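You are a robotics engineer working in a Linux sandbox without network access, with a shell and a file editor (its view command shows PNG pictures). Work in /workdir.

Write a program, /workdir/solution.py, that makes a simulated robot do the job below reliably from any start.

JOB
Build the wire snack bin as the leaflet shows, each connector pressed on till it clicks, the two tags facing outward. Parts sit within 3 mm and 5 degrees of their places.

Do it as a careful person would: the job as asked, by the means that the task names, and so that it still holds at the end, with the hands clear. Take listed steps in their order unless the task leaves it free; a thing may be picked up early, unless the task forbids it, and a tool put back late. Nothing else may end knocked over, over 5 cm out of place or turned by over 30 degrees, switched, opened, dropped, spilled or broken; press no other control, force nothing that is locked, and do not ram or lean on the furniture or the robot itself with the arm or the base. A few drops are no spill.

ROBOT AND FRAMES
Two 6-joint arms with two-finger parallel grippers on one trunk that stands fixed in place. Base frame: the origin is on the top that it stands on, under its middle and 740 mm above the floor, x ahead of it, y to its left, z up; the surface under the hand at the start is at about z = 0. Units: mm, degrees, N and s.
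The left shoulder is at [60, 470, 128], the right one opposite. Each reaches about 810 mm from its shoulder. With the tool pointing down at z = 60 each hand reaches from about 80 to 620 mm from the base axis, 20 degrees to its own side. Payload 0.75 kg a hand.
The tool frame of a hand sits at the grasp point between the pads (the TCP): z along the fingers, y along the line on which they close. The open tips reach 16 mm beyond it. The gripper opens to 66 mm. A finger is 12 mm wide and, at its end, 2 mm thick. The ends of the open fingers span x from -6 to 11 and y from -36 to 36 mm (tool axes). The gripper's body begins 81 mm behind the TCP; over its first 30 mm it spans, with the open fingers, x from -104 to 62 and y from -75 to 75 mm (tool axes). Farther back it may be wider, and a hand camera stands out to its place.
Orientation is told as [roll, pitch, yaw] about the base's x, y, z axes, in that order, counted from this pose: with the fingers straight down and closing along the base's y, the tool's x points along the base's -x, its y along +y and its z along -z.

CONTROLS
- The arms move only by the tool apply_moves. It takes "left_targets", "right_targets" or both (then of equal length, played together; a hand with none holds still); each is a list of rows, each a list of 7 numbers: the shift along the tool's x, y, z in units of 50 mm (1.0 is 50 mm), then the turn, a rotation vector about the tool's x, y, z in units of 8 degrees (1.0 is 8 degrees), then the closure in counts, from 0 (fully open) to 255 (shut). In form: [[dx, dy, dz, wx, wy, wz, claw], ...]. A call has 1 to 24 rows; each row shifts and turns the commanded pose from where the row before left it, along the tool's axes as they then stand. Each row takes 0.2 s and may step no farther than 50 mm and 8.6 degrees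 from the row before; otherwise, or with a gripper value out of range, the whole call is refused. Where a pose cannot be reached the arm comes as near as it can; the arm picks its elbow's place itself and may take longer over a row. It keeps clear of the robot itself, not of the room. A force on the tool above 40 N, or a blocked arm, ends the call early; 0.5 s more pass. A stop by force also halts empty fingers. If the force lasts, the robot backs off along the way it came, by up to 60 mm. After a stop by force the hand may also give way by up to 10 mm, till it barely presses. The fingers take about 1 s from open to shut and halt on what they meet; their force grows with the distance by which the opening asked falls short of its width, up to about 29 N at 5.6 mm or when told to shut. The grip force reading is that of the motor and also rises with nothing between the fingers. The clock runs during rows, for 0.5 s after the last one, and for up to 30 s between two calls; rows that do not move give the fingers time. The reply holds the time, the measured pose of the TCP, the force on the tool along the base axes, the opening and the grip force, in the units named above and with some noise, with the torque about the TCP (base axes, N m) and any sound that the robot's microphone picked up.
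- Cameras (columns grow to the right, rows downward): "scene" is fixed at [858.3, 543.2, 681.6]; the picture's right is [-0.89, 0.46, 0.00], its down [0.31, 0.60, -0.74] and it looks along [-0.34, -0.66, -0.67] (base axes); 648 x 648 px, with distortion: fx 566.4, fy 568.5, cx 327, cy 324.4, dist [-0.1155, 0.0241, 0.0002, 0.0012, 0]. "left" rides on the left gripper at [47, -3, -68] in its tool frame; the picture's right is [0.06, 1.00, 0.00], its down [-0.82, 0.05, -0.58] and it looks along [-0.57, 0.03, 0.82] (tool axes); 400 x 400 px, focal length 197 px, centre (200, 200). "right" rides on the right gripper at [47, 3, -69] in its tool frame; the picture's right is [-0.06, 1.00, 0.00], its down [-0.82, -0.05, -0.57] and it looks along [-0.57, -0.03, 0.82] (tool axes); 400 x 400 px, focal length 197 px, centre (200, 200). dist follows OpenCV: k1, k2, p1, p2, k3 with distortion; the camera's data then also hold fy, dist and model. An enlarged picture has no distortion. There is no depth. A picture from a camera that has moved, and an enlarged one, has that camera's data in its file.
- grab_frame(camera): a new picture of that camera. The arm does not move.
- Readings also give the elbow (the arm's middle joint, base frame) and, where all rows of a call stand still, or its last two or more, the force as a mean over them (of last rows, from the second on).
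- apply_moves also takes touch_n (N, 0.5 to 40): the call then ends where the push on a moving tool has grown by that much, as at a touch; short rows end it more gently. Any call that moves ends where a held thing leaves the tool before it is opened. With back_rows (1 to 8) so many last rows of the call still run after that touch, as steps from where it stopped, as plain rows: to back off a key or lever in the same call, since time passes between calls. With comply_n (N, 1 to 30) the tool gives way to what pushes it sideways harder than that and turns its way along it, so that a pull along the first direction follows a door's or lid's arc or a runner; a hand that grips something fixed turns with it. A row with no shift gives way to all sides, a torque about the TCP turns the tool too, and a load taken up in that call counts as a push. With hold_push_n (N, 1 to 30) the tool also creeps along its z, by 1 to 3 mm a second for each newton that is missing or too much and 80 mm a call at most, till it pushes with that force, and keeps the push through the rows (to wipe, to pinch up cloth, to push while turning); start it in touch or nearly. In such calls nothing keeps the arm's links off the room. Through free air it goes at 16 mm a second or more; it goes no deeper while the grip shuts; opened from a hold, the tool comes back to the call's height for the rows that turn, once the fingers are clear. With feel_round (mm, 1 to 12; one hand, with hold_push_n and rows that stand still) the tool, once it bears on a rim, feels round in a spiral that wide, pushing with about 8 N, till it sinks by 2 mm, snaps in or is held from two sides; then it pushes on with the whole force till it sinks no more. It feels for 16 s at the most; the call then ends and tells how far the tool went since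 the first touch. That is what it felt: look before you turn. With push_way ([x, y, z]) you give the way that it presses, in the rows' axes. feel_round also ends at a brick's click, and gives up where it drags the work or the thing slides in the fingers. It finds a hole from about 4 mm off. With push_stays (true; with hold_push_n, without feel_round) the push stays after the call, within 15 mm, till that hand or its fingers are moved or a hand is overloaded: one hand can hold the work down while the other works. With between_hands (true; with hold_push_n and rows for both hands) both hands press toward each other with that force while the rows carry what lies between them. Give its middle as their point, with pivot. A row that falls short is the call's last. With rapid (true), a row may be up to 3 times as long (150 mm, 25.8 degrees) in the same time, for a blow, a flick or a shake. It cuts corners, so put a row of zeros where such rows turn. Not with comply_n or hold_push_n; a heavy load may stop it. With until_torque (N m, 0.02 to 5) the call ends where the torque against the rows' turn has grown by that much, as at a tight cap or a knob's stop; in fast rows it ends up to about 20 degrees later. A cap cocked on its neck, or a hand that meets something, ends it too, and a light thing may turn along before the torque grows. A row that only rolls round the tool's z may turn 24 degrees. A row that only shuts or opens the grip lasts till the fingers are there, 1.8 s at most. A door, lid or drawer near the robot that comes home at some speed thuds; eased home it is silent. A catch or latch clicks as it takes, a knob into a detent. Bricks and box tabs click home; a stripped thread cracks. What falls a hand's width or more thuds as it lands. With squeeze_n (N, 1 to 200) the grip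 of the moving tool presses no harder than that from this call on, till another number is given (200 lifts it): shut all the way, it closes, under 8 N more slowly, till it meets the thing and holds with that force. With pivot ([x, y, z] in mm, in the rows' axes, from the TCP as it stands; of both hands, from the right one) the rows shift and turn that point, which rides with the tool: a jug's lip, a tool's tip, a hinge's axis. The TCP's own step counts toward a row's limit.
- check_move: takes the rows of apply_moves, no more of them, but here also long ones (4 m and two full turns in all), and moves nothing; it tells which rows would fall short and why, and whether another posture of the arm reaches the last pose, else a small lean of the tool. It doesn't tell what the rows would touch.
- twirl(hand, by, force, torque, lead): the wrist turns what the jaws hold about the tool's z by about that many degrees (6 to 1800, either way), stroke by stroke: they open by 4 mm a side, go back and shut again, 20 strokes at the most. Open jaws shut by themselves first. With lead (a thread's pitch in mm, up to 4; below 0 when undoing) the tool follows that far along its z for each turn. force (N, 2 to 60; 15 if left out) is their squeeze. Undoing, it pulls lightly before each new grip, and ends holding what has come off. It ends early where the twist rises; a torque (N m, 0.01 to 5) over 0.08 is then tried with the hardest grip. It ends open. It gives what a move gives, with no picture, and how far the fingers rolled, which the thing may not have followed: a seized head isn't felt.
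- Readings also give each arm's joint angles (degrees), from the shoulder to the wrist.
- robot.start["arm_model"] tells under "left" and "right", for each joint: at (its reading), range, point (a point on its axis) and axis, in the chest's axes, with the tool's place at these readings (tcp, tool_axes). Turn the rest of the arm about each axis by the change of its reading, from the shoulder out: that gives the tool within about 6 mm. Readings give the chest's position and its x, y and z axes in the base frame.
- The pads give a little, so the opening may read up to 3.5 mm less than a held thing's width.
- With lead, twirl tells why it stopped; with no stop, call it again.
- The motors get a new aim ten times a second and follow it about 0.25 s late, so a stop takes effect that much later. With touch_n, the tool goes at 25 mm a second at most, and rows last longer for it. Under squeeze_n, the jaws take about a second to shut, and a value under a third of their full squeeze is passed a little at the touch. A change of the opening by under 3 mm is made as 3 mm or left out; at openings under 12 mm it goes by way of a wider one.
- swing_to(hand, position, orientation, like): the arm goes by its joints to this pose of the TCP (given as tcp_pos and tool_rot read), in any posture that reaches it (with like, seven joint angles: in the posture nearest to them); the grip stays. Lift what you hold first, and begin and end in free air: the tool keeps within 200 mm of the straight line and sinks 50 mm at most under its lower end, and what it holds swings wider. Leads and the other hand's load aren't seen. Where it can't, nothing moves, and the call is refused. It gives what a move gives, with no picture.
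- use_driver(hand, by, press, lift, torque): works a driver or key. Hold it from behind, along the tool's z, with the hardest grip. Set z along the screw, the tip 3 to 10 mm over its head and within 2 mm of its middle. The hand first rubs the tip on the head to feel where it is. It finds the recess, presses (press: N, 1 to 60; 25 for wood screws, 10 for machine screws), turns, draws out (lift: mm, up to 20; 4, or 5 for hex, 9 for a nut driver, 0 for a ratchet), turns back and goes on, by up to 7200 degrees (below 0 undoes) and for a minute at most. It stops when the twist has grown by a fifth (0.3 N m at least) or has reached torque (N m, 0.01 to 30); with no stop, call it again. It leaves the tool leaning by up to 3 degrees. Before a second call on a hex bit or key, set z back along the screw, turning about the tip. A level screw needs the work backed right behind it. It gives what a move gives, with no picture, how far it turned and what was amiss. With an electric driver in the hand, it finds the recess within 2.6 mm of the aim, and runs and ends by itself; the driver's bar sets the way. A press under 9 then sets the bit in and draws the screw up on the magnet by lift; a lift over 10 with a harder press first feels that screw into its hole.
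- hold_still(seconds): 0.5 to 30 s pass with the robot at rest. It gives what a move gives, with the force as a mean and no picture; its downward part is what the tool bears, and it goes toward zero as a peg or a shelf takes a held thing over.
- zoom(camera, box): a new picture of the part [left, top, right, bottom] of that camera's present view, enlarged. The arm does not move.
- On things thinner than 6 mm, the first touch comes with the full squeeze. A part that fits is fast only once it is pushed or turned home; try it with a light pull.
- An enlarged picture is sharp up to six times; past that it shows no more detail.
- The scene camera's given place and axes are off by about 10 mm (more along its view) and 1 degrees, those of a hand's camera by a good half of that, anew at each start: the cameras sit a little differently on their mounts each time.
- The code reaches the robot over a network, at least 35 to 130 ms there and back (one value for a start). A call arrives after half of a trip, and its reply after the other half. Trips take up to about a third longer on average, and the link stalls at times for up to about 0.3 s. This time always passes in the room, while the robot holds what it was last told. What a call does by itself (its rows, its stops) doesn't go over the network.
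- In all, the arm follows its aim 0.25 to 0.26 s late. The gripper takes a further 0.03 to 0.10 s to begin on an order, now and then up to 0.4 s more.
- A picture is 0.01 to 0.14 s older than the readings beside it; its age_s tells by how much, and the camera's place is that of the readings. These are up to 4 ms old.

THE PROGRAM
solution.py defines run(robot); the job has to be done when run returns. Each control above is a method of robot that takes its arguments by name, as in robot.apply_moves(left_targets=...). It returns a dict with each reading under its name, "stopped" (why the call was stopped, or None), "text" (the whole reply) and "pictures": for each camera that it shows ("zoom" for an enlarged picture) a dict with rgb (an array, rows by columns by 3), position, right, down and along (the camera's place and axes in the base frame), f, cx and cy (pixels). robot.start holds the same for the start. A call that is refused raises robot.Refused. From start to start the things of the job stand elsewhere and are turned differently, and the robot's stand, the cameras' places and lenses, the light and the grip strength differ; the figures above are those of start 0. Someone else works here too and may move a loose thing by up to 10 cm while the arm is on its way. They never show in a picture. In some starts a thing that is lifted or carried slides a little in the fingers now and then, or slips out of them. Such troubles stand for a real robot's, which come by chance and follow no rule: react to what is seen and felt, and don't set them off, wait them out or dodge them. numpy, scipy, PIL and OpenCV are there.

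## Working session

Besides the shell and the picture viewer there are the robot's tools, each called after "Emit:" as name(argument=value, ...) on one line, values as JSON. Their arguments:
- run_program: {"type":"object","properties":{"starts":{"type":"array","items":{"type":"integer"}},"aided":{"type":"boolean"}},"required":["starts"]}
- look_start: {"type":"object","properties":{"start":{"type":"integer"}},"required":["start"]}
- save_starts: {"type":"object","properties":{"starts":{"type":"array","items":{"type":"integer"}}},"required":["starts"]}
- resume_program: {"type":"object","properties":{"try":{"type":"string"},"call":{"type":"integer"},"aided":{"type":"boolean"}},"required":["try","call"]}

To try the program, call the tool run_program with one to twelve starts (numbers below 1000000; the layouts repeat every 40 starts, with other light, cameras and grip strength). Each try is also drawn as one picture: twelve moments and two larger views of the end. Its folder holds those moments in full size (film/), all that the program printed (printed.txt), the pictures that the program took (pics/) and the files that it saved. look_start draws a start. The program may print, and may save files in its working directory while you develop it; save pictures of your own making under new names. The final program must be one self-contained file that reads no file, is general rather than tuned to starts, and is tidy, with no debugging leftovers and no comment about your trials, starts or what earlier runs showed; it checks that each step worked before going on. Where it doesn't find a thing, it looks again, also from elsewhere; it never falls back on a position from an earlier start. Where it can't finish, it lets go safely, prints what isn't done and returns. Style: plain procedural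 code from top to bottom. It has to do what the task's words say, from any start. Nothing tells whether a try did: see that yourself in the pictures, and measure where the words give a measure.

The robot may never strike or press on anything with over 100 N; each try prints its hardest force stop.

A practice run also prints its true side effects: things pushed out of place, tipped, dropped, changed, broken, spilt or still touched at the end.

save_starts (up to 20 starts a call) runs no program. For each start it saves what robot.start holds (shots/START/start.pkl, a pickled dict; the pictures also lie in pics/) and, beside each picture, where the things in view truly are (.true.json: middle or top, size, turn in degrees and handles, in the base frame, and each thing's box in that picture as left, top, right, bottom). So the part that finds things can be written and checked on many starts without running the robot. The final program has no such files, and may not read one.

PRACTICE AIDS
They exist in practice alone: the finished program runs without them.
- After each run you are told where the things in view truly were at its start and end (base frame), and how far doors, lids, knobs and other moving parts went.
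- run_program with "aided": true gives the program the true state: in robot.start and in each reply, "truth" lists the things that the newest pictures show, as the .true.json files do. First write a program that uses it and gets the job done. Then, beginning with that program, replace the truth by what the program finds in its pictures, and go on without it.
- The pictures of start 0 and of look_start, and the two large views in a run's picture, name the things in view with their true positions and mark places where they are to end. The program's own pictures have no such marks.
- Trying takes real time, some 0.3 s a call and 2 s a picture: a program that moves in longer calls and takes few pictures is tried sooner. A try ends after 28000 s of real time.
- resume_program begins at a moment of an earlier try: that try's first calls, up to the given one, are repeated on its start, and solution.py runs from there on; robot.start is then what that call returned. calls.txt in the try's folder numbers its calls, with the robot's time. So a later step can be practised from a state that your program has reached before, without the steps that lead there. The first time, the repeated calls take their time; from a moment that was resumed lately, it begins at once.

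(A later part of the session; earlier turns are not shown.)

```bash
cd /workdir; cat src/i_act.py
```

```text
# ------------------------------------------------------------------ looking closely

HELD = {"grid": (5, 1.5, 5, 2.5, 5, 2.5), "connector": (2, 2, 2, 0.7, 0.7, 1.2), "tag": (4, 4, 4, 5, 5, 5)}
AT_REST = {"grid": (5, 5, 5, 3, 3, 3), "connector": (6, 6, 3, 3, 3, 3), "tag": (5, 5, 5, 4, 4, 4)}
SPAN = {"grid": 100, "connector": 55, "tag": 60}  # how much of the surroundings a close look takes in
ENOUGH = {"grid": 0.7, "connector": 0.5, "tag": 0.4}  # the share of a part's marks that has to fit
LOOK_ALIKES = {"grid": CELLS[1:], "connector": spin(0, [180]), "tag": SQUARE_TURNS[1:]}
FACES = {  # points, with their normals, that tell the most about a part's pose
    "grid": np.array([(x, 0, z, 0, y, 0) for x in (-56, 0, 56) for z in (-56, 0, 56) for y in (-1, 1)]),
    "connector": np.array([(*(19 * out + z * EZ), *out) for out in about(2, (0, 90, 180, 270))[..., 0] for z in (-5, 3)]),
    "tag": np.array([(x, 6 * y, z, 0, y, 0) for x in (-20, 20) for z in (-18, 18) for y in (-1, 1)]
                    + [(23 * x, 0, 15, x, 0, 0) for x in (-1, 1)] + [(x, 0, 22, 0, 0, 1) for x in (-20, 20)])}


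def views_of(room, arm, middle, half):
    """Pictures of a spot: from this hand, the scene camera and the other hand, as far as they face it."""
    return [look(room, camera, middle, half) for camera in (arm.side, "scene", other_arm(room, arm).side)
            if unit(carry(inverse(eye_of(room, camera)), middle))[2] > 0.72]


def fits(thing, shown, share):
    return shown >= 15 and share >= ENOUGH.get(thing.kind, 0.6)


def confirm(thing, shown, share):
    log("  seen", thing.kind, shown, share, brief(thing.pose), true_of(thing))
    if not fits(thing, shown, share):
        raise Setback(f"the {thing.kind} is not where it should be")


def go_and_see(room, thing):
    """Takes the nearest empty hand to where its camera sees the most of the thing's faces."""
    middle, holder = thing.pose[:3, 3], holder_of(room, thing)
    arm = min(room.arms.values(), key=lambda arm: (arm.held is not None, length(middle - SHOULDER[arm.side])))
    if holder is None:
        park(room, other_arm(room, arm))
    near = 85 + SPAN[thing.kind] + 70 * (holder is not None)
    options = viewpoints(room, arm, middle, near, near + 130, 2000)
    if len(options):
        points, normals = carry(thing.pose, FACES[thing.kind][:, :3]), FACES[thing.kind][:, 3:] @ thing.pose[:3, :3].T
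        solids, balls = solids_of(others(room, thing), opaque_only=True), robot_balls(other_arm(room, arm))
        seen = np.array([np.clip((unit(eye - points) * normals).sum(axis=1), 0, 0.75) @ in_sight(eye, points, solids, balls)
                         for eye in carry(forward(arm.side, options), arm.mount[:3, 3])])
        cost = np.abs(options - arm.q).max(axis=1) / 100 - 8 * seen / max(seen.max(), 1)
        log("  vantage", len(options), seen.max(), seen[np.argmin(cost)])
        travel(room, arm, options[np.argmin(cost + room.chance.uniform(0, room.unrest, len(cost)))], FULL_OPENING)
    return arm


def inspect(room, thing):
    """A close look tells how a loose part lies."""
    arm = go_and_see(room, thing)
    views = [look(room, camera, thing.pose[:3, 3], SPAN[thing.kind] * (1.3 if thing.kind == "grid" else 1))
             for camera in (arm.side, "scene")]
    if thing.kind == "connector":
        shown, share = fit_connector(room, views, thing, (6, 6, 6, 6, 6))
        found = shown > 15 and share > 0.7
    elif thing.kind == "grid":
        known = thing.pose
        found = any(place_grid(room, pair, thing, [known] + grid_guesses(room, pair[0], thing, project(pair[0], known[:3, 3])[0]))
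                    for pair in (views[::-1], views))
    else:
        pixels = patches(views[0], thing.word, thing.pose[2, 3])
        found = len(pixels) and place_tag(room, views, thing, pixels[0]) > 0.85 - room.unrest / 25
    log("  inspected", thing.kind, found, brief(thing.pose), true_of(thing))
    if not found:
        forget(room, thing)
        raise Setback(f"the {thing.kind} is not where it should be")


def ways_to_slide(arm):
    """How a held part may have moved: between the pads, and a grid also round a wire that they pinch."""
    pads = arm.tool @ shift(z=PAD)
    x, z, swung = every(np.arange(-12, 13, 2), np.arange(-12, 13, 2), np.arange(-40, 41, 2.5))
    ways = [pose(about(1, swung), np.c_[x, 0 * x, z])]
    for wire in arm.grip[:3, :3].T[::2] if arm.held.kind == "grid" else ():
        ways.append(pose(Rotation.from_rotvec(np.outer(np.arange(-25, 25, 0.5), wire), degrees=True).as_matrix()))
    return [pads @ way @ inverse(pads) for way in ways]


def gauge(room, arm, views, also=()):
    """Measures how the part lies in the fingers, and where the things in `also` stand. If it is not as it was,
    the ways in which it may have slid are tried; a grid may be a whole cell off, the others another way round."""
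    thing, enough = arm.held, ENOUGH[arm.held.kind]
    for each in also:
        confirm(each, *locate(room, views, each))
    for view in views:
        view.doubt = view.doubt * (1 if also or view.camera == views[0].camera else 3)
    posed = [thing, *also, *views]
    first, trials = [each.pose for each in posed], []

    def adopt(poses):
        for each, T in zip(posed, poses):
            move_thing(room, each, T)

    def attempt(T, handicap, aligned=False):
        adopt([T] + first[1:])
        if aligned:
            align(room, views, thing)
        for reaches in ((5, 2.5, 1.2), (2, 1.2)):
            shown, share = fit(room, views, [thing, *also], [HELD[thing.kind]] + [RESTING] * len(also), reaches)[0]
        likeness = 150 * tag_scores(room, views, thing, thing.pose[None])[0] if thing.kind == "tag" else 0
        trials.append((shown * (share - enough) + likeness - handicap, shown, share, [each.pose for each in posed]))
        trials.sort(key=lambda trial: -trial[0])

    def in_doubt():
        return trials[0][2] < enough + 0.2

    attempt(first[0], 0)
    if in_doubt() and not also:
        attempt(first[0], 3, aligned=True)
    if in_doubt():
        adopt(first)
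        for slides in 2 * ways_to_slide(arm):
            thing.pose = best_pose(room, views, thing, slides @ thing.pose)
        attempt(thing.pose, 6, aligned=not also)
    for T in trials[0][3][0] @ LOOK_ALIKES[thing.kind] if in_doubt() or thing.kind == "tag" else ():
        attempt(T, 13, aligned=not also)
    _, shown, share, poses = trials[0]
    adopt(poses)
    log("  trials", len(trials), [t[:3] for t in trials[:3]], "grip change", step_of(inverse(arm.grip) @ inverse(arm.tool) @ thing.pose) / TO_RADIANS, [step_of(inverse(v.taken_at) @ v.pose)[:3] for v in views])
    confirm(thing, shown, share)
    arm.grip = inverse(arm.tool) @ thing.pose
    if apart(first[0], thing.pose)[1] > 15:
        raise Setback(f"the {thing.kind} has turned in the fingers")


# ------------------------------------------------------------------ handling the parts

EMPTY = 0.3  # below this opening there is nothing between the fingers
LET_GO_WITHIN = {"grid": (2.3, 2.3, 3, 2.5), "connector": (2.3, 2.3, 9, 8), "tag": (1.4, 3.5, 9, 8)}  # x, y, z, angle
SEATED_WITHIN = {"grid": (3.8, 2.8, 4.5), "connector": (2.8, 10.8, 12.5), "tag": (2.2, 2.8, 4.5)}  # aside, above, angle


def pinch(room, thing, hold):
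    """The last stretch to a grasp, along the fingers; then they shut."""
    arm, T = hold.arm, thing.pose @ hold.tool
    way = T[:3, 2]
    glide(room, arm, T @ shift(z=-24))
    settle(room, arm, T @ shift(z=-16), way, across=1.2, along=4)
    if ease_to(room, arm, T @ shift(z=-hold.sink / 2), way, step=6) > 3:
        raise Setback(f"the {arm.side} hand meets something")
    settle(room, arm, T @ shift(z=-hold.sink / 2), way, across=1.0, along=1.5, tries=4)
    if hold.sink:
        ease_to(room, arm, T @ shift(z=hold.sink), way, step=2.5, limit=4)
        relax(room, arm)
    set_fingers(room, arm, 0)
    log("  shut", arm.width, "for", hold.width, miss(arm, T, ORIGIN))
    if arm.width < EMPTY or abs(arm.width - hold.width) > 2.5:
        raise Setback(f"the fingers do not have the {thing.kind} as they should")


def take_hold(room, thing, hold):
    pinch(room, thing, hold)
    x, _, z = (inverse(hold.arm.tool) @ thing.pose @ hold.tool)[:3, 3]
    hold.arm.held, hold.arm.grip = thing, shift(x, 0, z) @ inverse(hold.tool)
    thing.base = thing.seat = None


def let_go(room, arm, opening):
    relax(room, arm)
    arm.held = None
    set_fingers(room, arm, opening)
    glide(room, arm, arm.tool @ shift(z=-18))
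    glide(room, arm, arm.tool @ shift(z=18 - BACK_OFF))


def pick_up(room, thing, step):
    arm = step.arm
    park(room, other_arm(room, arm))
    travel(room, arm, joints_for(arm.side, thing.pose @ step.tool @ shift(z=-BACK_OFF)), step.opening)
    views = views_of(room, arm, thing.pose[:3, 3], SPAN[thing.kind])
    if thing.base is room.rack:
        confirm(room.rack, *locate(room, views, room.rack))
        confirm(thing, *fit(room, views, [thing, room.rack], [IN_RACK, RESTING], (2, 1.2))[0])
    else:
        confirm(thing, *locate(room, views, thing, AT_REST[thing.kind]))
    take_hold(room, thing, step)
    if ease_to(room, arm, shift(z=LIFT) @ arm.tool, EZ, step=12, near=3, limit=14) > 8:
        raise Setback(f"the {thing.kind} does not come free")


def hand_over(room, thing, step):
    giver = holder_of(room, thing)
    taker = other_arm(room, giver)
    park(room, taker)
    travel(room, giver, joints_for(giver.side, step.place @ inverse(giver.grip)))
    views = views_of(room, go_and_see(room, thing), thing.pose[:3, 3], SPAN[thing.kind])
    gauge(room, giver, views)
    travel(room, taker, joints_for(taker.side, thing.pose @ step.next.tool @ shift(z=-BACK_OFF)), step.next.opening)
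    gauge(room, giver, views_of(room, taker, thing.pose[:3, 3], SPAN[thing.kind]) + views[:1])
    take_hold(room, thing, step.next)
    let_go(room, giver, step.opening)
    park(room, giver)


def put_down(room, thing, step):
    arm, T = step.arm, step.place @ inverse(step.arm.grip)
    park(room, other_arm(room, arm))
    travel(room, arm, joints_for(arm.side, shift(z=LIFT) @ T))
    gauge(room, arm, views_of(room, arm, thing.pose[:3, 3], SPAN[thing.kind]))
    T = step.place @ inverse(arm.grip)
    glide(room, arm, shift(z=12) @ T)
    ease_to(room, arm, shift(z=-0.5) @ T, -EZ, step=4, limit=4)
    let_go(room, arm, step.opening)


def roomy_approach(room, arm, T):
    """Joint angles a little above T, to the side that has the most room."""
    ways = np.vstack([about(2, np.arange(0, 360, 30)) @ (34, 0, 22), 40 * EZ])
    q = joints_for(arm.side, pose(p=np.array([0.3, 0.65, 1])[:, None, None] * ways) @ T, joints_for(arm.side, T))
    cost = posture_cost(q).max(axis=0)
    fair = np.isfinite(cost)
    if not fair.any():
        raise Setback(f"the {arm.side} arm cannot reach that far")
    cost[fair] -= np.minimum(clearance(room, arm, q[:, fair], bulk(arm)), 24).sum(axis=0) / 6
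    return q[-1, np.argmin(cost)]


def off_seat(room, thing, seat):
    """Shift (the floor's axes) and angle between a part and its seat."""
    _, wide = apart(room.floor.pose @ seat.place @ thing.shape.alike, thing.pose)
    return carry(inverse(room.floor.pose), thing.pose[:3, 3]) - seat.place[:3, 3], wide.min()


def fit_in(room, thing, step):
    """Lowers the part onto its seat. A tag comes from outside and leans its long leg on the wire, which leads it."""
    arm, floor, drop, is_tag = step.arm, room.floor, DROP[thing.kind], thing.kind == "tag"
    place = inverse(floor.pose) @ shift(z=-drop) @ step.place

    def tool_at(height, inward=0.0):
        return floor.pose @ shift(0, inward * is_tag, height) @ place @ inverse(arm.grip)

    def check():
        middle = thing.pose[:3, 3] - 25 * EZ * (thing.kind == "grid")
        gauge(room, arm, views_of(room, arm, middle, SPAN[thing.kind] + 15), [floor])
        return carry(inverse(arm.tool), thing.pose[:3, 3] - 56 * EZ * (thing.kind == "grid"))

    def lower(lean):
        """Where a connector's slots miss the wires, it is twisted to and fro."""
        grip = arm.grip
        for twist in (0, 3, -3, -6, 6) if thing.kind == "connector" else (0, 0):
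            arm.grip = grip @ spin(2, twist)
            left = ease_to(room, arm, tool_at(drop - 1, lean), -EZ, lowest, step=2.5, limit=6)
            log("  twist", twist, left)
            if left > 0.7:
                relax(room, arm)
            if left < 3:
                return
        arm.grip = grip

    park(room, other_arm(room, arm))
    travel(room, arm, roomy_approach(room, arm, tool_at(HOVER, -6)))
    watcher = go_and_see(room, thing)
    lowest = check()
    for lean in (1.5, 3.0, 4.0):
        glide(room, arm, tool_at(HOVER + 2, -6))
        settle(room, arm, tool_at(HOVER, -6), -EZ, lowest, across=1.0)
        lowest = check()
        settle(room, arm, tool_at(HOVER - 2, lean), -EZ, lowest)
        lower(lean)
        lowest = check()
        off, angle = off_seat(room, thing, step.seat)
        if is_tag and off[2] < 9 and abs(off[0]) > 1:
            settle(room, arm, tool_at(drop - 1), -EZ, lowest, tries=4)
            lowest = check()
            off, angle = off_seat(room, thing, step.seat)
        log("  lowered", off, angle)
        if (np.abs(off) < LET_GO_WITHIN[thing.kind][:3]).all() and angle < LET_GO_WITHIN[thing.kind][3]:
            let_go(room, arm, step.opening)
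            thing.pose, thing.base, thing.seat = floor.pose @ place, floor, step.seat
            check_seated(room, [thing], arm, SPAN[thing.kind] + 15)
            return park(room, watcher)
        ease_to(room, arm, shift(z=HOVER - off[2]) @ arm.tool, EZ, step=8, near=2)
    raise Setback(f"the {thing.kind} does not go onto its seat")


def misplaced(room, parts, arm, half):
    """Those of the parts that pictures from where the arms stand do not show on their seats."""
    views = views_of(room, arm, np.mean([part.pose[:3, 3] for part in parts], axis=0), half)
    confirm(room.floor, *locate(room, views, room.floor))
    wrong = []
    for part in parts:
        part.pose = room.floor.pose @ part.seat.place
        if part.kind == "tag":
            part.pose = slid_along(room, views, part, part.pose)
        shown, share = fit(room, views, [part, room.floor], [(2, 2, 3, 2, 2, 2), RESTING], (4, 2, 1.2))[0]
        off, angle = off_seat(room, part, part.seat)
        log("  seated", part.kind, shown, share, off, angle, true_of(part))
        if not fits(part, shown, share) or np.greater([length(off[:2]), off[2], angle], SEATED_WITHIN[part.kind]).any():
            wrong.append(part)
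    return wrong


def check_seated(room, parts, arm, half):
    """A part that does not seem to sit right gets two more looks from close by, and then counts as loose."""
    for part in misplaced(room, parts, arm, half) if parts else ():
        if all(misplaced(room, [part], go_and_see(room, part), SPAN[part.kind] + 15) for _ in range(2)):
            part.base = part.seat = None
            raise Setback(f"a {part.kind} does not sit right")


def straighten(room, grid):
    """A grid may lean in its slots so far that no connector goes over it; a pinch sets it upright."""
    grasps, seat = SimpleNamespace(**vars(grasps_for(room, "grid"))), grid.seat
    grasps.cost = np.where(grasps.sink > 0, np.inf, grasps.cost)
    _, arm, number = best_hold(room, grasps, [room.floor.pose @ seat.place], 0, [grid])
    if arm is not None:
        hold = hold_of(grasps, arm, number)
        log("STEP straighten", arm.side, brief(hold.tool))
        park(room, other_arm(room, arm))
        travel(room, arm, joints_for(arm.side, room.floor.pose @ seat.place @ hold.tool @ shift(z=-BACK_OFF)), hold.opening)
        confirm(room.floor, *locate(room, views_of(room, arm, grid.pose[:3, 3], SPAN["grid"] + 15), room.floor))
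        grid.pose = room.floor.pose @ seat.place
        pinch(room, grid, hold)
        let_go(room, arm, hold.opening)
        check_seated(room, [grid], arm, SPAN["grid"] + 15)


def press_home(room, connector):
    """Presses on a connector, over the grids that carry it, harder and harder till it clicks."""
    options, place = grasps_for(room, "press"), connector.seat.place
    spot = shift(*(-5.5 * np.sign(place[:2, 3])), 10) @ place
    _, arm, number = best_hold(room, options, [room.floor.pose @ spot], LIFT)
    if arm is None:
        raise Setback("no hand reaches the connector's top")
    tool = spot @ shift(z=-PRESS_GAP) @ options.pose[number]
    tip = carry(inverse(tool), spot[:3, 3])
    park(room, other_arm(room, arm))
    travel(room, arm, joints_for(arm.side, shift(z=LIFT) @ room.floor.pose @ tool))
    if misplaced(room, [connector], arm, SPAN["connector"] + 15):
        raise Setback("the connector does not sit right")
    T, clicks = room.floor.pose @ tool, room.clicks
    glide(room, arm, shift(z=14) @ T)
    settle(room, arm, shift(z=10) @ T, -EZ, tip, across=1.0)
    ease_to(room, arm, shift(z=-4) @ T, -EZ, tip, step=3, limit=4)
    try:
        for force in (10, 14, 17, 20, 23, 26, 29, 31, 33, 35, 36):
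            aside = miss(arm, T, tip)[:2]
            if room.clicks == clicks and length(aside) < 8:
                push(room, arm, T, force, aside)
                log("  push", force, arm.force, miss(arm, T, tip))
    finally:
        connector.clicked = room.clicks > clicks
    relax(room, arm)
    glide(room, arm, shift(z=LIFT) @ arm.tool)
    if not connector.clicked:
        raise Setback("the connector does not click")


def bring(room, thing, seat):
    """Takes a part to its seat, hold by hold."""
    actions = {"pick": pick_up, "hand over": hand_over, "put down": put_down, "fit": fit_in}
    for _ in range(9):
        if holder_of(room, thing) is None and thing.base is None:
            inspect(room, thing)
        step = plan(room, thing, seat)
        log("STEP", step.action, thing.kind, step.arm.side)
        try:
            actions[step.action](room, thing, step)
        except Setback:
            room.failed.append((thing.kind, step.node))
            raise
        if thing.seat is seat:
            return
    raise Setback(f"the {thing.kind} does not get to its seat")


def slide_floor(room, goal):
    """Takes the floor by a foot and slides it to the goal."""
    floor, grasps, start = room.floor, grasps_for(room, "connector"), room.floor.pose
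    feet = [shift(x, y, 12) for x, y in FEET]
    options = [best_hold(room, grasps, [start @ foot, goal @ foot], 10) for foot in feet]
    best = np.argmin([option[0] + abs(x) / 200 for option, (x, _) in zip(options, FEET)])
    _, arm, number = options[best]
    if arm is None:
        raise Setback("no hand reaches a foot of the floor")
    hold = hold_of(grasps, arm, number)
    hold.tool = feet[best] @ hold.tool
    log("STEP slide", arm.side, FEET[best], brief(start @ hold.tool))
    park(room, other_arm(room, arm))
    travel(room, arm, joints_for(arm.side, start @ hold.tool @ shift(z=-BACK_OFF)), hold.opening)
    confirm(floor, *locate(room, views_of(room, arm, carry(start, feet[best][:3, 3] / 2), 150), floor))
    pinch(room, floor, hold)
    grasped = arm.tool
    for share in (0.25, 0.5, 0.75, 1):
        glide(room, arm, blend(start, goal, share) @ inverse(start) @ grasped)
    move_thing(room, floor, pose(goal[:3, :3], goal[:3, 3] + (floor.pose - start)[:3, 3]))
    let_go(room, arm, hold.opening)
    park(room, arm)
```

```bash
cd /workdir; cat src/c_arm.py; cat exp/devlog.py
```

```text
# ------------------------------------------------------------------ moving the arms
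# arm.q holds the true joint angles (reading plus calibrated offset), arm.aim the angles commanded.

STIFFNESS = np.radians([130.0, 250.0, 230.0, 70.0, 70.0, 70.0])  # N m for a degree
FULL_OPENING = 66.0


class Setback(Exception):
    """A step did not work; the text says what was amiss."""


def read_pose(reply, side):
    turned = Rotation.from_euler("xyz", reply[side + "_tool_rot"], degrees=True)
    return pose(turned.as_matrix() @ TOOL_DOWN, reply[side + "_tcp_pos"])


def camera_pose(picture):
    u, _, vt = np.linalg.svd(np.array([picture["right"], picture["down"], picture["along"]], float).T)
    return pose(u @ vt, picture["position"])


def new_arm(start, side):
    tool = read_pose(start, side)
    mount = inverse(tool) @ camera_pose(start["pictures"][side])
    read = joints_for(side, tool, np.delete(start[side + "_joint angles"], 2))
    return SimpleNamespace(side=side, offset=np.zeros(6), q=read, tool=tool, aim=read, slack=np.zeros(6),
                           told_mount=mount, mount=mount, opening=FULL_OPENING, width=FULL_OPENING,
                           force=np.zeros(3), held=None, grip=None)


def take_in(room, reply):
    """Notes a reply's readings; what a hand holds goes with it."""
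    for side, arm in room.arms.items():
        like = np.delete(reply[side + "_joint angles"], 2)
        read = joints_for(side, read_pose(reply, side), like)
        if not np.abs(read - like).max() < 3:
            read = like
        arm.q = read + arm.offset
        arm.tool = forward(side, arm.q)
        arm.width = reply[side + "_gripper_width"]
        arm.force = np.array(reply.get(side + "_mean force", reply[side + "_ft_force"]))
        if arm.held is not None:
            arm.held.pose = arm.tool @ arm.grip
    room.clicks += any(sound in reply["text"].lower() for sound in ("snap", "click"))


def give(side, q):
    """How far each joint sags under the arm's weight, and how far friction lets it lag, in degrees."""
    sag = 0.0028 * np.linalg.norm((chain(side, q)[1][3] - SHOULDER[side])[:2])
    return np.array([0, sag, 0.45, 0, 0, 0]), np.array([0.15, 0.25 + 0.5 * sag, 0.27, 0.1, 0.15, 0.12])


def aim_for(arm, q, slack):
    sag, lag = give(arm.side, q)
    return q - arm.offset - sag + slack * lag


def strain(arm):
    """The part of the command that neither sag nor friction accounts for."""
    return arm.aim - aim_for(arm, arm.q, arm.slack)


def resync(room, arm):
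    """Makes the robot's commanded pose and ours the same again, where the arm now stands."""
    arm.aim, arm.slack = aim_for(arm, arm.q, 0), np.zeros(6)
    T = forward(arm.side, arm.aim)
    angles = Rotation.from_matrix(T[:3, :3] @ TOOL_DOWN).as_euler("xyz", degrees=True)
    try:
        take_in(room, room.robot.swing_to(hand=arm.side, position=T[:3, 3].tolist(), orientation=angles.tolist(),
                                          like=np.insert(arm.aim, 2, 0).tolist()))
    except room.robot.Refused:
        arm.aim = arm.q - arm.offset


def play(room, arm, aims, rest=1):
    """Sends the command through a list of joint angles, then lets `rest` rows pass."""
    claw = float(round(255 * (1 - arm.opening / FULL_OPENING)))
    rows, before, start = [], arm.q, arm.aim
    for aim in aims:
        line = forward(arm.side, np.linspace(arm.aim, aim, 13))
        far, wide = apart(line[:-1], line[1:])
        count = math.ceil(max(12 * far.max() / 40, 12 * wide.max() / 8, np.abs(aim - arm.aim).max() / 9, 0.5))
        line = forward(arm.side, np.linspace(arm.aim, aim, count + 1))
        steps = step_of(inverse(line[:-1]) @ line[1:]) / TO_RADIANS / [50, 50, 50, 8, 8, 8]
        rows += [step + [claw] for step in steps.tolist()]
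        arm.aim = aim
    rows += [[0.0] * 6 + [claw]] * rest
    for first in range(0, len(rows), 24):
        reply = room.robot.apply_moves(**{arm.side + "_targets": rows[first:first + 24]})
        take_in(room, reply)
        if reply["stopped"]:
            resync(room, arm)
            raise Setback(f"the {arm.side} arm was stopped: {reply['stopped']}")
    taken_up = (arm.aim - start) - (arm.q - before)
    arm.slack = np.clip(arm.slack + taken_up / give(arm.side, arm.q)[1], -1, 1)


def follow(room, arm, path, keep=1.0, rest=1):
    """Leads the arm through true joint angles, making up for sag and friction.
    With keep = 1 the error that is left over from the last move is made up for as well."""
    extra, slack, last, aims = keep * strain(arm), arm.slack, arm.q, []
    for q in path:
        way = q - last
        slack = slack + (np.sign(way) - slack) * np.minimum(np.abs(way) / 0.08, np.where(np.abs(way) > 1, 1, 0.75))
        aims.append(aim_for(arm, q, slack) + extra)
        last = q
    before = arm.q
    play(room, arm, aims, rest)
    arm.slack = np.where(np.abs(arm.q - before) > 0.5, slack, arm.slack)


def line_to(arm, T):
    """Joint angles along the straight line from the tool's pose to T."""
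    far, wide = apart(arm.tool, T)
    count = math.ceil(max(far / 20, wide / 6, 0.5))
    return [joints_for(arm.side, within_reach(arm.side, blend(arm.tool, T, (i + 1) / count)), arm.q) for i in range(count)]


def glide(room, arm, T, rest=1):
    path = line_to(arm, T)
    follow(room, arm, path, keep=1.0 if len(path) < 3 else 0.0, rest=rest)


def miss(arm, T, point):
    """From where the tool-frame `point` is to where it would be with the tool at T."""
    return carry(T, point) - carry(arm.tool, point)


def settle(room, arm, T, way, point=(0, 0, 0), across=0.6, along=2.0, tries=7):
    """Corrects the pose till the tool-frame `point` is within `across` mm of the line through its goal."""
    for _ in range(tries):
        off = miss(arm, T, point)
        if np.linalg.norm(np.cross(off, way)) < across and abs(off @ way) < along and apart(arm.tool, T)[1] < 0.6:
            return
        glide(room, arm, T)


def stretch(arm, since):
    """How far (base axes, mm) the command has run ahead of the tool since the strain was `since`."""
    return jacobian(arm.side, arm.q)[:3] @ np.radians(strain(arm) - since)


def ease_to(room, arm, T, way, point=(0, 0, 0), step=3.0, near=0.7, limit=9.0):
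    """Goes to T along `way` in short, corrected steps, till it is there or held up; gives the mm still to go."""
    free = strain(arm)
    for _ in range(int(miss(arm, T, point) @ way / step) + 9):
        left = miss(arm, T, point) @ way
        if left < near or np.linalg.norm(stretch(arm, free)) > limit:
            break
        glide(room, arm, shift(*(-way * max(left - step, 0))) @ T)
    return miss(arm, T, point) @ way


def relax(room, arm):
    """Takes the push off whatever the tool bears on."""
    play(room, arm, [aim_for(arm, arm.q, 0)])
    arm.slack = np.zeros(6)


def push(room, arm, T, force, aside):
    """One step toward pushing down with that force, the tool turned as in T. A tip that skates is led back by `aside`."""
    J = jacobian(arm.side, arm.q)
    lacking = arm.force * [0.4, 0.4, 1] - force * EZ
    lacking *= min(1.0, 5.0 / max(length(lacking), 1e-6))
    twist = np.r_[aside * (1 - 1 / max(length(aside), 1)), 0, turn_vector(T[:3, :3] @ arm.tool[:3, :3].T)]
    change = J[:3].T @ lacking / 1000 / STIFFNESS + 0.7 * np.degrees(np.linalg.solve(J, twist))
    play(room, arm, [arm.aim + change], rest=2)


def set_fingers(room, arm, opening):
    rows = 2 + math.ceil(abs(opening - arm.width) / 13)
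    arm.opening = opening
    play(room, arm, [], rest=rows)

# ---- development logging
import pickle, time as _time, os as _os, traceback as _tb, base64 as _b64
LOG = []
_logf = open('log.txt', 'w')
_t0 = _time.time()
def _fmt(x):
    if isinstance(x, np.ndarray): return np.round(x, 1).tolist() if x.dtype.kind == 'f' else x.tolist()
    if isinstance(x, (float, np.floating)): return round(float(x), 2)
    if isinstance(x, (list, tuple)): return [_fmt(y) for y in x]
    return x
def log(*a):
    print(f'[{len(LOG)-1}|{_time.time()-_t0:.0f}|{_time.process_time():.0f}]', *[_fmt(x) for x in a], file=_logf, flush=True)
def brief(T):
    return np.round(np.r_[T[:3, 3], Rotation.from_matrix(T[:3, :3]).as_euler('xyz', degrees=True)], 1)
class Logged:
    def __init__(self, robot):
        self.r = robot; self.start = robot.start; self.Refused = robot.Refused
        LOG.append(('start', {}, self.strip(robot.start)))
    def strip(self, r):
        d = {k: v for k, v in r.items() if k not in ('pictures', 'text')}
        d['text'] = ''
        d['pictures'] = {c: {k: v for k, v in p.items() if k != 'rgb'} for c, p in r.get('pictures', {}).items()}
        return d
    def __getattr__(self, name):
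        f = getattr(self.r, name)
        def call(**k):
            try: r = f(**k)
            except self.Refused as e:
                log('REFUSED', name, str(e)); raise
            LOG.append((name, k, self.strip(r)))
            if name not in ('zoom', 'grab_frame'):
                x = [l for l in r['text'].split('\n') if l and not l.startswith(('time', 'left_', 'right_', 'chest', 'hardest press', 'left joints allow', 'right joints allow'))]
                if x: log('  TEXT', name, x)
            return r
        return call
def save_log():
    pickle.dump(LOG, open('log.pkl', 'wb'))
def checkpoint(room, name=''):
    """Saves the room, so that a try can be resumed from here."""
    d = {k: v for k, v in vars(room).items() if k not in ('robot', 'lenses', 'grasps')}
    shapes = [t.shape for t in room.things]
    for t in room.things: t.shape = None
    pickle.dump(d, open(f'room_{len(LOG)-1:04d}.pkl', 'wb'))
    for t, s in zip(room.things, shapes): t.shape = s
    log('CHECKPOINT', name)
def true_of(thing):
    """The truth nearest to a thing, from the newest picture (aided runs only)."""
    for l in LOG[::-1]:
        if l[2].get('truth') and l[2]['pictures']:
            ts = [t for t in l[2]['truth'] if thing.kind in t['name']]
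            if not ts: return None
            t = min(ts, key=lambda t: np.linalg.norm(t['centre'] - thing.pose[:3, 3]))
            return ['off', thing.pose[:3, 3] - t['centre'], 'yaw', bearing(thing.pose[:3, 0]), t['yaw'], 'tilt', np.degrees(np.arccos(min(1, thing.pose[2, 2]))), t['tilt']]
def restored(robot):
    import zlib
    room = SimpleNamespace(**pickle.loads(zlib.decompress(_b64.b64decode(SAVED))))
    room.robot, room.grasps = Logged(robot), {}; room.failed = getattr(room, "failed", [])
    for t in room.things: t.shape = SHAPES[t.kind]
    room.lenses = {c: room.robot.grab_frame(camera=c)['pictures'][c] for c in ('scene', 'left', 'right')}
    LOG[0][2]['pictures'] = {c: {k: v for k, v in p.items() if k != 'rgb'} for c, p in room.lenses.items()}
    checkpoint(room, 'calibrated (restored)')
    return room
```

```bash
cd /workdir; cat tmp/ctx.sh; grep -n "SETBACK" runs/032_start99/log.txt runs/032_start92/log.txt runs/032_start98/log.txt | cut -c1-200
```

```text
#!/bin/bash
# usage: ctx.sh RUNDIR FROM TO [width]: log lines between those call numbers
awk -F'[][|]' -v a=$2 -v b=$3 '/^\[/{n=$2} n>=a && n<=b' runs/$1/log.txt | grep -v -e 'connector?' -e 'hardest press of base' | sed -E 's/^\[([0-9]+)\|[0-9]+\|[0-9]+\]/\1/; s/, /,/g; s/travel (left|right) ([0-9]+) spare ([-0-9.]+) goal \[[^]]*\]/travel \1 \2 \3/' | cut -c1-${4:-200}
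runs/032_start99/log.txt:414:[617|1414|131] SETBACK the left hand meets something 
runs/032_start99/log.txt:502:[772|1657|141] SETBACK the connector does not click 
runs/032_start99/log.txt:523:[807|1720|145] SETBACK the connector does not click 
runs/032_start99/log.txt:544:[838|1783|149] SETBACK the connector does not click 
runs/032_start99/log.txt:579:[910|1917|154] SETBACK the floor is not where it should be 
runs/032_start99/log.txt:623:[998|2091|167] SETBACK the floor is not where it should be 
runs/032_start99/log.txt:677:[1103|2286|181] SETBACK the connector does not click 
runs/032_start99/log.txt:762:[1275|2643|201] SETBACK the connector is not where it should be 
runs/032_start99/log.txt:861:[1483|3056|225] SETBACK the connector does not click 
runs/032_start99/log.txt:879:[1515|3105|228] SETBACK the connector does not click 
runs/032_start99/log.txt:920:[1590|3230|233] SETBACK the connector does not click 
runs/032_start99/log.txt:937:[1620|3283|237] SETBACK the connector does not click 
runs/032_start92/log.txt:470:[861|1992|118] SETBACK the floor is not where it should be 
runs/032_start92/log.txt:647:[1195|2563|143] SETBACK the tag does not come free 
runs/032_start98/log.txt:659:[1247|2579|152] SETBACK the tag does not go onto its seat 
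```

```bash
cd /workdir; tmp/ctx.sh 032_start92 1150 1200 220; echo ------; tmp/ctx.sh 032_start98 1170 1250 220
```

```text
1152   shut 43.0 for 43 [1.2,-0.0,1.4]
1155 plan tag cost 6.62 of 169 [['left',86,[0.0,-12.2,4.7,180.0,75.0,-90.0]],[335.0,75.0,5.5,-90.0,0.0,180.0],['right',81,[0.0,-13.4,23.7,180.0,-60.0,90.0]],[451.7,44.3,113.6,0.2,0.0,-70.2]]
1155 STEP put down tag left
1155 travel left 3 3.0 [335.0,70.3,51.7,180.0,-15.0,90.0]
1160   trials 8 [[133.35,69,0.78],[123.66,88,0.72],[112.89,73,0.78]] grip change [-0.1,2.3,0.4,-0.4,0.2,0.3] [[-0.0,-0.0,0.0],[1.4,0.9,-2.9],[0.0,0.0,0.0]]
1160   seen tag 69 0.78 [335.6,73.5,37.7,-90.4,0.3,179.6] ['off',[1.6,-1.5,-3.3],'yaw',179.55,179.0,'tilt',90.37,88]
1169   vantage 22 3.27 3.19
1169 travel left 2 3.0 [294.1,76.6,151.9,166.3,-12.0,106.9]
1173 tag? salty [[1.04,[335.3,75.3,2.0,-91.6,1.4,179.5]],[0.95,[336.9,74.5,-1.6,96.0,-3.7,-0.4]],[0.94,[334.0,75.0,11.3,86.5,4.2,179.5]]]
1173   inspected tag True [335.3,75.3,2.0,-91.6,1.4,179.5] ['off',[2.3,-1.7,-3.0],'yaw',179.53,180.0,'tilt',91.64,90]
1173 plan tag cost 4.07 of 2 [[335.3,75.3,6.5,-91.6,1.4,179.5],['right',81,[0.0,-13.4,23.7,180.0,-60.0,90.0]],[451.7,44.3,113.6,0.2,0.0,-70.2]]
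1173 STEP pick tag right
1173 travel left 2 8.3 [350.0,500.0,290.0,180.0,40.0,112.0]
1175 travel right 2 9.35 [333.7,27.6,53.0,-178.4,31.6,-89.6]
1179   seen tag 221 0.61 [335.9,79.2,6.3,-91.4,1.4,179.6] ['off',[2.9,2.2,1.3],'yaw',179.56,180.0,'tilt',91.37,90]
1192   shut 43.0 for 43 [2.5,-4.7,-2.0]
1195 SETBACK the tag does not come free 
1195 CHECKPOINT setback
1195 travel right 2 3.0 [350.0,-500.0,290.0,-180.0,40.0,-112.0]
1199 search floor scene 5 649.25 0.98 [489.6,124.1,0.8,0.4,-0.1,-70.2]
1200 search board scene 5 47.57 0.68 [479.3,403.1,3.4,0.5,-0.3,0.0]
------
1172   twist 0 10.54
1177   twist 0 8.72
1181   seen floor 1293 0.95 [520.9,-8.0,1.1,0.3,0.0,-113.1] ['off',[2.9,-2.0,-8.9],'yaw',-113.06,-113.0,'tilt',0.35,0]
1181   trials 9 [[141.9,149,0.46],[139.07,149,0.46],[126.92,116,0.55]] grip change [-0.1,1.4,0.1,5.1,1.2,0.9] [[-0.0,-0.0,0.0],[1.7,-2.1,0.4],[0.5,0.4,-0.5]]
1181   seen tag 149 0.46 [439.1,-38.8,122.7,5.5,1.1,-112.6] ['off',[2.1,-1.8,-0.3],'yaw',-112.56,-114.0,'tilt',5.58,5]
1181   lowered [-2.2,0.0,11.1] 5.26
1192   seen floor 1216 0.95 [521.0,-7.9,1.4,0.3,0.0,-113.0] ['off',[2.0,-1.9,-8.6],'yaw',-113.02,-113.0,'tilt',0.34,0]
1192   trials 9 [[167.42,176,0.56],[159.17,174,0.55],[111.61,143,0.39]] grip change [-0.0,-1.3,0.1,-5.0,-0.7,-1.1] [[-0.0,-0.0,0.1],[2.2,-2.9,-1.1],[-0.0,1.0,-0.6]]
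1192   seen tag 176 0.56 [431.3,-37.1,134.2,-4.6,-0.5,-114.2] ['off',[1.3,-1.1,0.2],'yaw',-114.23,-114.0,'tilt',4.62,1]
1207   twist 0 8.55
1212   twist 0 8.41
1216   seen floor 1305 0.94 [523.8,-10.2,1.0,0.3,0.2,-112.2] ['off',[2.8,-2.2,-9.0],'yaw',-112.22,-112.0,'tilt',0.35,0]
1216   trials 9 [[147.57,134,0.51],[96.45,161,0.42],[96.11,141,0.4]] grip change [0.2,1.2,0.0,4.5,0.4,0.8] [[-0.1,-0.0,0.0],[-1.5,-3.5,-0.7],[0.9,1.2,-0.6]]
1216   seen tag 134 0.51 [443.1,-42.5,122.7,4.9,-0.1,-111.8] ['off',[2.1,-1.5,-0.3],'yaw',-111.81,-112.0,'tilt',4.92,4]
1216   lowered [-2.5,0.7,11.3] 4.65
1223   seen floor 1234 0.95 [523.9,-10.3,1.3,0.4,0.1,-111.8] ['off',[1.9,-2.3,-8.7],'yaw',-111.84,-112.0,'tilt',0.38,0]
1223   trials 9 [[155.81,175,0.54],[146.59,171,0.46],[130.99,141,0.48]] grip change [0.1,-1.4,0.1,-4.6,-1.1,-0.7] [[-0.1,-0.0,0.1],[1.6,-4.0,-0.5],[0.2,1.5,-0.8]]
1223   seen tag 175 0.54 [435.1,-41.9,133.0,-4.4,-0.8,-112.8] ['off',[1.1,-0.9,0.0],'yaw',-112.84,-113.0,'tilt',4.52,1]
1235   twist 0 11.93
1241   twist 0 8.91
1245   seen floor 1301 0.95 [528.0,-13.6,1.1,0.4,0.0,-111.1] ['off',[2.0,-1.6,-8.9],'yaw',-111.09,-111.0,'tilt',0.37,0]
1245   trials 9 [[145.87,137,0.47],[129.99,112,0.57],[91.07,160,0.39]] grip change [-0.4,1.4,-0.3,4.5,0.6,1.0] [[-0.0,-0.0,0.0],[0.7,-1.9,-0.6],[0.4,0.6,-0.6]]
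1245   seen tag 137 0.47 [448.0,-46.2,122.2,4.9,0.2,-110.5] ['off',[2.0,-1.2,-0.8],'yaw',-110.51,-112.0,'tilt',4.91,4]
1245   lowered [-3.3,0.4,10.6] 4.59
1247 SETBACK the tag does not go onto its seat 
1247 CHECKPOINT setback
1249 travel right 1 19.92 [350.0,-500.0,290.0,-180.0,40.0,-112.0]
```

```bash
cd /workdir; cat src/b_parts.py; tmp/ctx.sh 032_start98 1100 1172 220
```

```text
# ------------------------------------------------------------------ the things on the table
# A shape has solids (to keep clear of), wires (dark lines: two ends and a radius), marks (points on
# wires and edges that pictures are matched to) and balls (its bulk while it is carried).

AT, ALONG, FACE_A, FACE_B, RADIUS, OUTLINE = slice(0, 3), slice(3, 6), slice(6, 9), slice(9, 12), 12, 13
BOARD_TOP = 9.0
FEET = [(x, y) for x in (-125.0, 0.0, 125.0) for y in (-62.5, 62.5)]
SQUARE_TURNS = np.array([spin(1, a) @ spin(2, b) for a in (0, 90, 180, 270) for b in (0, 180)])


def solid(centre, half, is_round=False, opaque=True, R=np.eye(3)):
    return SimpleNamespace(pose=pose(R, centre), half=np.array(half, float), is_round=is_round, opaque=opaque)


def moved_wires(T, wires):
    return np.hstack([carry(T, wires[:, :3]), carry(T, wires[:, 3:6]), wires[:, 6:]])


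def moved_marks(T, marks):
    turned = (marks[:, 3:12].reshape(-1, 3) @ T[:3, :3].T).reshape(-1, 9)
    return np.hstack([carry(T, marks[:, AT]), turned, marks[:, 12:]])


def wire_marks(wires):
    shares = [(cell + part) / 5 for cell in range(5) for part in (0.27, 0.5, 0.73)]
    return [[*(w[:3] + share * (w[3:6] - w[:3])), *unit(w[3:6] - w[:3]), *[0] * 6, w[6], 0]
            for w in wires for share in shares]


def box_marks(box, spacing, outline=False):
    marks = []
    for axis, a, b in itertools.product(range(3), (-1, 1), (-1, 1)):
        along, first, second = np.roll(np.eye(3), -axis, axis=0)
        count = math.ceil(2 * box.half[axis] / spacing)
        for share in (np.arange(count) + 0.5) * 2 / count - 1:
            point = box.pose[:3, 3] + box.half * (share * along + a * first + b * second)
            marks.append([*point, *along, *(a * first), *(b * second), 0, outline])
    return marks


def connector_marks():
    marks = []
    for angle in np.arange(0, 360, 7.5):
        out, around, _ = about(2, angle).T
        marks.append([*(17.7 * out + 9.7 * EZ), *around, *EZ, *out, 0, 0])
        if 20 < angle % 90 < 70:
            marks.append([*(18 * out - 10 * EZ), *around, *-EZ, *out, 0, 0])
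        marks += [[*(18 * out + z * EZ), *EZ, *about(2, angle - 3.75)[:, 0], *about(2, angle + 3.75)[:, 0], 0, 1]
                  for z in (-7, -3.5, 0, 3.5, 7)]
        if angle % 90 == 0:
            marks += [[*(17.85 * out + y * around + z * EZ), *EZ, *out, *out, 0, 0]
                      for y in (-2.3, 2.3) for z in (-4, -2, 0, 2, 3.5)]
            marks += [[*(18 * out + y * around + 5 * EZ), *around, *out, *out, 0, 0] for y in (-0.8, 0.8)]
            marks += [[*(r * out + y * around - 10 * EZ), *out, *-EZ, *-EZ, 0, 0] for y in (-4.3, 4.3) for r in (7, 10, 13, 16)]
    return marks


def shape(solids, wires=np.zeros((0, 7)), marks=(), balls=(), alike=(np.eye(4),)):
    """`alike` lists the turns that leave the shape as it is."""
    return SimpleNamespace(solids=solids, wires=wires, marks=np.array(wire_marks(wires) + list(marks), float),
                           balls=np.array(balls, float), alike=np.array(alike))


def make_shapes():
    lines = np.linspace(-56, 56, 6)
    grid = np.array([[*ends, 2 if abs(at) > 50 else 1] for at in lines
                     for ends in ((at, 0, -56, at, 0, 56), (-56, 0, at, 56, 0, at))], float)
    fine = np.linspace(-56, 56, 21)
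    grid_balls = [(x, 0, z, 2) for i, x in enumerate(fine) for k, z in enumerate(fine)
                  if i % 20 == 0 or k % 20 == 0 or i % 4 == k % 4 == 0]
    floor = np.vstack([moved_wires(pose(about(0, 90), (x, 0, 2)), grid) for x in (-62.5, 62.5)])
    leaning = pose(about(1, -31), (0, 0, 5.5))
    sheet = np.array(box_marks(solid((-1.5, 0, 148.5), (1.5, 210.5, 149.5)), 16, True), float)
    leaflet = [solid(carry(leaning, (-25, 0, 146)), (25, 211, 152), R=leaning[:3, :3]),
               solid(carry(leaning, (-15, 0, 260)), (27, 224, 52), opaque=False, R=leaning[:3, :3]),
               solid((-135, 0, 55), (60, 211, 55), opaque=False)]
    panels = np.array([(0, y, low, 0, y, low + 130, 0.4) for y in np.linspace(-202, 202, 5) for low in (7, 137)]
                      + [(0, y, z, 0, y + 202, z, 0.4) for y in (-202, 0) for z in (7, 137, 267)], float)
    board = solid((0, 0, BOARD_TOP / 2), (128, 88.5, BOARD_TOP / 2))
    fins = [solid((-98, y, 27.5), (2, 26.5, 18.5)) for y in (-45, 45)]
    rack = solid((0, 0, BOARD_TOP / 2), (139.5, 75, BOARD_TOP / 2))
    tag = [solid((0, 0, 15.5), (22, 5.5, 5.5)), solid((0, -4, -5.5), (22, 1.5, 15.5)), solid((0, 4, 2), (22, 1.5, 8))]
    tag_balls = [(x, y, z, 1.5) for x in np.linspace(-20.5, 20.5, 7)
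                 for y, low in ((-4, -19.5), (4, -4.5)) for z in np.linspace(low, 19.5, 6)]
    rim = [(*about(2, angle)[:2, 0] * 15, z, 3) for angle in range(0, 360, 20) for z in (-7, 0, 7)]
    return {
        "grid": shape([solid(ORIGIN, (58, 2, 58), opaque=False)], grid, balls=grid_balls, alike=SQUARE_TURNS),
        "floor": shape([solid((0, 0, 2), (121, 58, 2), opaque=False)]
                       + [solid((x, y, 10), (18, 18, 10), is_round=True) for x, y in FEET], floor,
                       balls=[(x, y, 19, 18) for x in np.linspace(-125, 125, 11) for y in (-62.5, -21, 21, 62.5)]),
        "connector": shape([solid(ORIGIN, (18, 18, 10), is_round=True)], marks=connector_marks(),
                           balls=rim + [(0, 0, 0, 10)], alike=spin(2, (0, 90, 180, 270))),
        "tag": shape(tag, marks=[mark for box in tag for mark in box_marks(box, 4, True)], balls=tag_balls),
        "rack": shape([rack] + [solid((0, y, 19), (135, 7, 10)) for y in (-56, 56)], marks=box_marks(rack, 25, True)),
        "board": shape([board] + fins, marks=box_marks(board, 16, True) + [mark for fin in fins for mark in box_marks(fin, 9)
                                                             if mark[2] > BOARD_TOP + 1]),
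        "leaflet": shape(leaflet, moved_wires(leaning, panels), moved_marks(leaning, sheet)),
        "unseen": shape([solid((480, 30, 65), (260, 540, 65), opaque=False),  # where things may stand at all
                         solid((210, 25, 132), (160, 330, 132), opaque=False)]),
    }


SHAPES = make_shapes()
LETTERING = solid((0, -5.5, -5.5), (18, 0.2, 4))
RACK_SLOTS = np.array([pose(about(2, 90), (37.0 * place, 0, 67)) for place in range(-3, 4)])
HOOKS = np.array([pose(about(2, way), (-98, y, 36)) for y in (-45, 45) for way in (-90, 90)])  # tags on the board's fins
PARTS = ("grid", "connector", "tag")


def new_seat(stage, kind, place, word=None):
    return SimpleNamespace(stage=stage, kind=kind, place=place, word=word)


# The seats by the leaflet's steps. Their places are in the floor's frame, the front toward -y.
WORDS = ("sweet", "salty")
SEATS = ([new_seat(2, "grid", shift(x, 62.5, 63)) for x in (-62.5, 62.5)]
         + [new_seat(3, "grid", shift(x, 0, 63) @ spin(2, 90)) for x in (0, -125, 125)]
         + [new_seat(4, "grid", shift(x, -62.5, 63)) for x in (-62.5, 62.5)]
         + [new_seat(5, "connector", shift(x, y, 116)) for x, y in FEET]
         + [new_seat(6, "tag", shift(x, -62.5, 111), word) for x, word in zip((-62.5, 62.5), WORDS)])


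def new_thing(kind, T, word=None, base=None):
    """`base` is the thing that it is fitted to and moves with, `word` is what a tag says."""
    return SimpleNamespace(kind=kind, shape=SHAPES[kind], pose=T, word=word, base=base, seat=None, clicked=False, presses=0)


def things_of(room, kind):
    return [thing for thing in room.things if thing.kind == kind]


def missing(room, kind):
    return len(things_of(room, kind)) < sum(seat.kind == kind for seat in SEATS)


def part_on(room, seat):
    return next((thing for thing in room.things if thing.seat is seat), None)


def holder_of(room, thing):
    return next((arm for arm in room.arms.values() if arm.held is thing), None)


def move_thing(room, thing, T):
    change = T @ inverse(thing.pose)
    for part in room.things:
        if part.base is thing:
            part.pose = change @ part.pose
    thing.pose = T


def others(room, *things):
    return [thing for thing in room.things if all(thing is not left_out for left_out in things)]


def forget(room, thing):
    """Notes that a part has to be looked for."""
    log("FORGET", thing.kind, brief(thing.pose))
    room.things = others(room, thing)
    room.lost_at.append(thing.pose[:3, 3] * [1, 1, 0])


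def solids_of(things, opaque_only=False):
    """The robot's post and the things' solids as arrays: poses, half sizes, roundness."""
    listed = [(thing.pose @ s.pose, s.half, s.is_round) for thing in things for s in thing.shape.solids
              if s.opaque or not opaque_only]
    return [np.array(column) for column in zip((shift(z=900), (30, 30, 900), True), *listed)]


def gaps(solids, balls, plenty=60.0, table=True):
    """The gap between each ball and the nearest solid or the table."""
    flat = balls.reshape(-1, 4)
    gap = np.minimum(flat[:, 2] - flat[:, 3], plenty) if table else np.full(len(flat), float(plenty))
    reach = cdist(solids[0][:, :3, 3], flat[:, :3]) - flat[:, 3]
    for T, half, is_round, away in zip(*solids, reach):
        near = np.flatnonzero(away < np.linalg.norm(half) + gap)
        if len(near):
            local = np.abs((flat[near, :3] - T[:3, 3]) @ T[:3, :3])
            if is_round:
                local[:, 0], local[:, 1] = length(local[:, :2]), 0
            beyond = local - half
            distance = length(np.maximum(beyond, 0)) + np.minimum(beyond.max(axis=1), 0)
            gap[near] = np.minimum(gap[near], distance - flat[near, 3])
    return gap.reshape(balls.shape[:-1])
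1103   twist 0 0.47
1106   seen floor 760 0.91 [517.8,-7.6,0.8,0.3,0.0,-114.0] ['off',[1.8,-2.6,-9.2],'yaw',-114.05,-114.0,'tilt',0.25,0]
1106   trials 1 [[40.5,151,0.77]] grip change [0.0,-0.4,-0.1,-0.8,0.0,1.3] [[0.0,0.0,-0.0],[-3.0,-0.7,1.5],[-0.0,-0.4,0.5]]
1106   seen connector 151 0.77 [510.9,132.1,121.8,-0.7,-0.1,-22.6] ['off',[1.9,-3.9,0.8],'yaw',-22.64,156.0,'tilt',0.67,0]
1106   lowered [0.1,-0.0,4.7] 1.57
1113   seen floor 950 0.93 [517.7,-6.6,0.5,0.2,0.1,-114.1] ['off',[1.7,-1.6,-9.5],'yaw',-114.12,-114.0,'tilt',0.21,0]
1113   seated connector 192 0.87 [0.3,0.5,0.6] 0.55 ['off',[2.3,-2.6,0.4],'yaw',-114.57,156.0,'tilt',0.31,0]
1113 travel right 2 38.0 [350.0,-500.0,290.0,-180.0,40.0,-112.0]
1115 travel left 1 11.67 [512.9,126.1,177.9,179.8,24.1,145.9]
1119   seen floor 933 0.95 [517.3,-6.6,0.2,0.0,0.1,-114.0] ['off',[1.3,-1.6,-9.8],'yaw',-114.01,-114.0,'tilt',0.15,0]
1119   seated connector 188 0.81 [0.2,0.3,0.5] 1.35 ['off',[2.1,-2.5,-0.0],'yaw',-114.67,156.0,'tilt',1.31,0]
1128   push 10 [2.4,-1.8,10.8] [-0.1,-0.1,-1.8]
1129   push 14 [-0.1,-0.3,13.8] [-0.4,0.4,-1.2]
1130   push 17 [0.4,-0.4,17.3] [-0.4,0.4,-1.1]
1131   TEXT apply_moves ['heard: snap']
1131   push 20 [1.3,-0.8,20.4] [-0.7,0.1,-0.6]
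1133 travel left 1 13.95 [350.0,500.0,290.0,180.0,40.0,112.0]
1136 CHECKPOINT connector
1136   vantage 156 3.65 3.46
1136 travel left 1 10.76 [334.5,299.5,115.0,149.5,3.4,85.9]
1139   match board 109 0.62 [-4.4,1.3,-4.2]
1139 tag? salty [[1.05,[378.3,262.5,35.0,-0.8,-0.4,89.8]],[1.0,[378.6,262.2,34.4,-0.7,-0.2,89.8]],[0.8,[377.8,262.9,35.2,-0.5,1.2,-90.1]]]
1139   inspected tag True [378.3,262.5,35.0,-0.8,-0.4,89.8] ['off',[3.3,-2.5,-1.0],'yaw',89.85,90.0,'tilt',0.85,0]
1139 plan tag cost 4.54 of 170 [[378.3,262.5,35.0,-0.8,-0.4,89.8],['left',77,[0.0,-12.1,26.1,180.0,-45.0,90.0]],[434.6,-38.5,114.0,0.0,0.2,-114.0]]
1139 STEP pick tag left
1139 travel left 2 11.59 [421.4,262.0,93.4,179.5,-44.2,-179.8]
1143   seen tag 118 0.77 [378.8,262.8,36.9,-0.0,-0.3,89.6] ['off',[3.8,-2.2,0.9],'yaw',89.56,90.0,'tilt',0.3,0]
1149   shut 42.8 for 43 [0.3,0.3,-0.6]
1152 plan tag cost 1.59 of 1 [['left',77,[-0.0,-11.7,26.6,180.0,-45.0,90.0]],[434.6,-38.5,114.0,0.0,0.2,-114.0]]
1152 STEP fit tag left
1152 travel left 3 3.0 [401.3,-2.0,181.6,-179.8,-45.0,-24.2]
1154   vantage 103 3.68 3.08
1154 travel right 1 38.0 [456.0,-99.4,256.9,-136.9,2.5,1.5]
1158   seen floor 998 0.97 [517.8,-6.4,1.0,0.3,0.1,-113.7] ['off',[1.8,-1.4,-9.0],'yaw',-113.75,-114.0,'tilt',0.29,0]
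1158   trials 9 [[130.92,185,0.4],[128.97,176,0.43],[110.48,164,0.42]] grip change [0.0,1.0,0.5,0.9,-0.5,1.3] [[-0.0,-0.0,0.1],[0.5,-2.4,-0.8],[-0.2,0.9,-0.3]]
1158   seen tag 185 0.4 [412.6,-6.6,156.0,0.7,-0.3,-112.4] ['off',[2.6,-1.6,0.0],'yaw',-112.44,-114.0,'tilt',0.77,0]
1164   seen floor 1240 0.96 [517.8,-6.6,1.2,0.3,0.1,-113.8] ['off',[1.8,-1.6,-8.8],'yaw',-113.81,-114.0,'tilt',0.27,0]
1164   trials 9 [[145.77,178,0.48],[139.04,171,0.44],[121.94,123,0.51]] grip change [-0.6,-1.7,-0.4,-5.3,0.4,-1.2] [[-0.0,-0.0,0.0],[1.4,-2.2,-0.0],[0.6,0.6,-0.4]]
1164   seen tag 178 0.48 [428.3,-35.2,133.7,-5.1,0.4,-115.1] ['off',[1.3,-1.2,-0.3],'yaw',-115.11,-115.0,'tilt',5.14,1]
1172   twist 0 10.54
```

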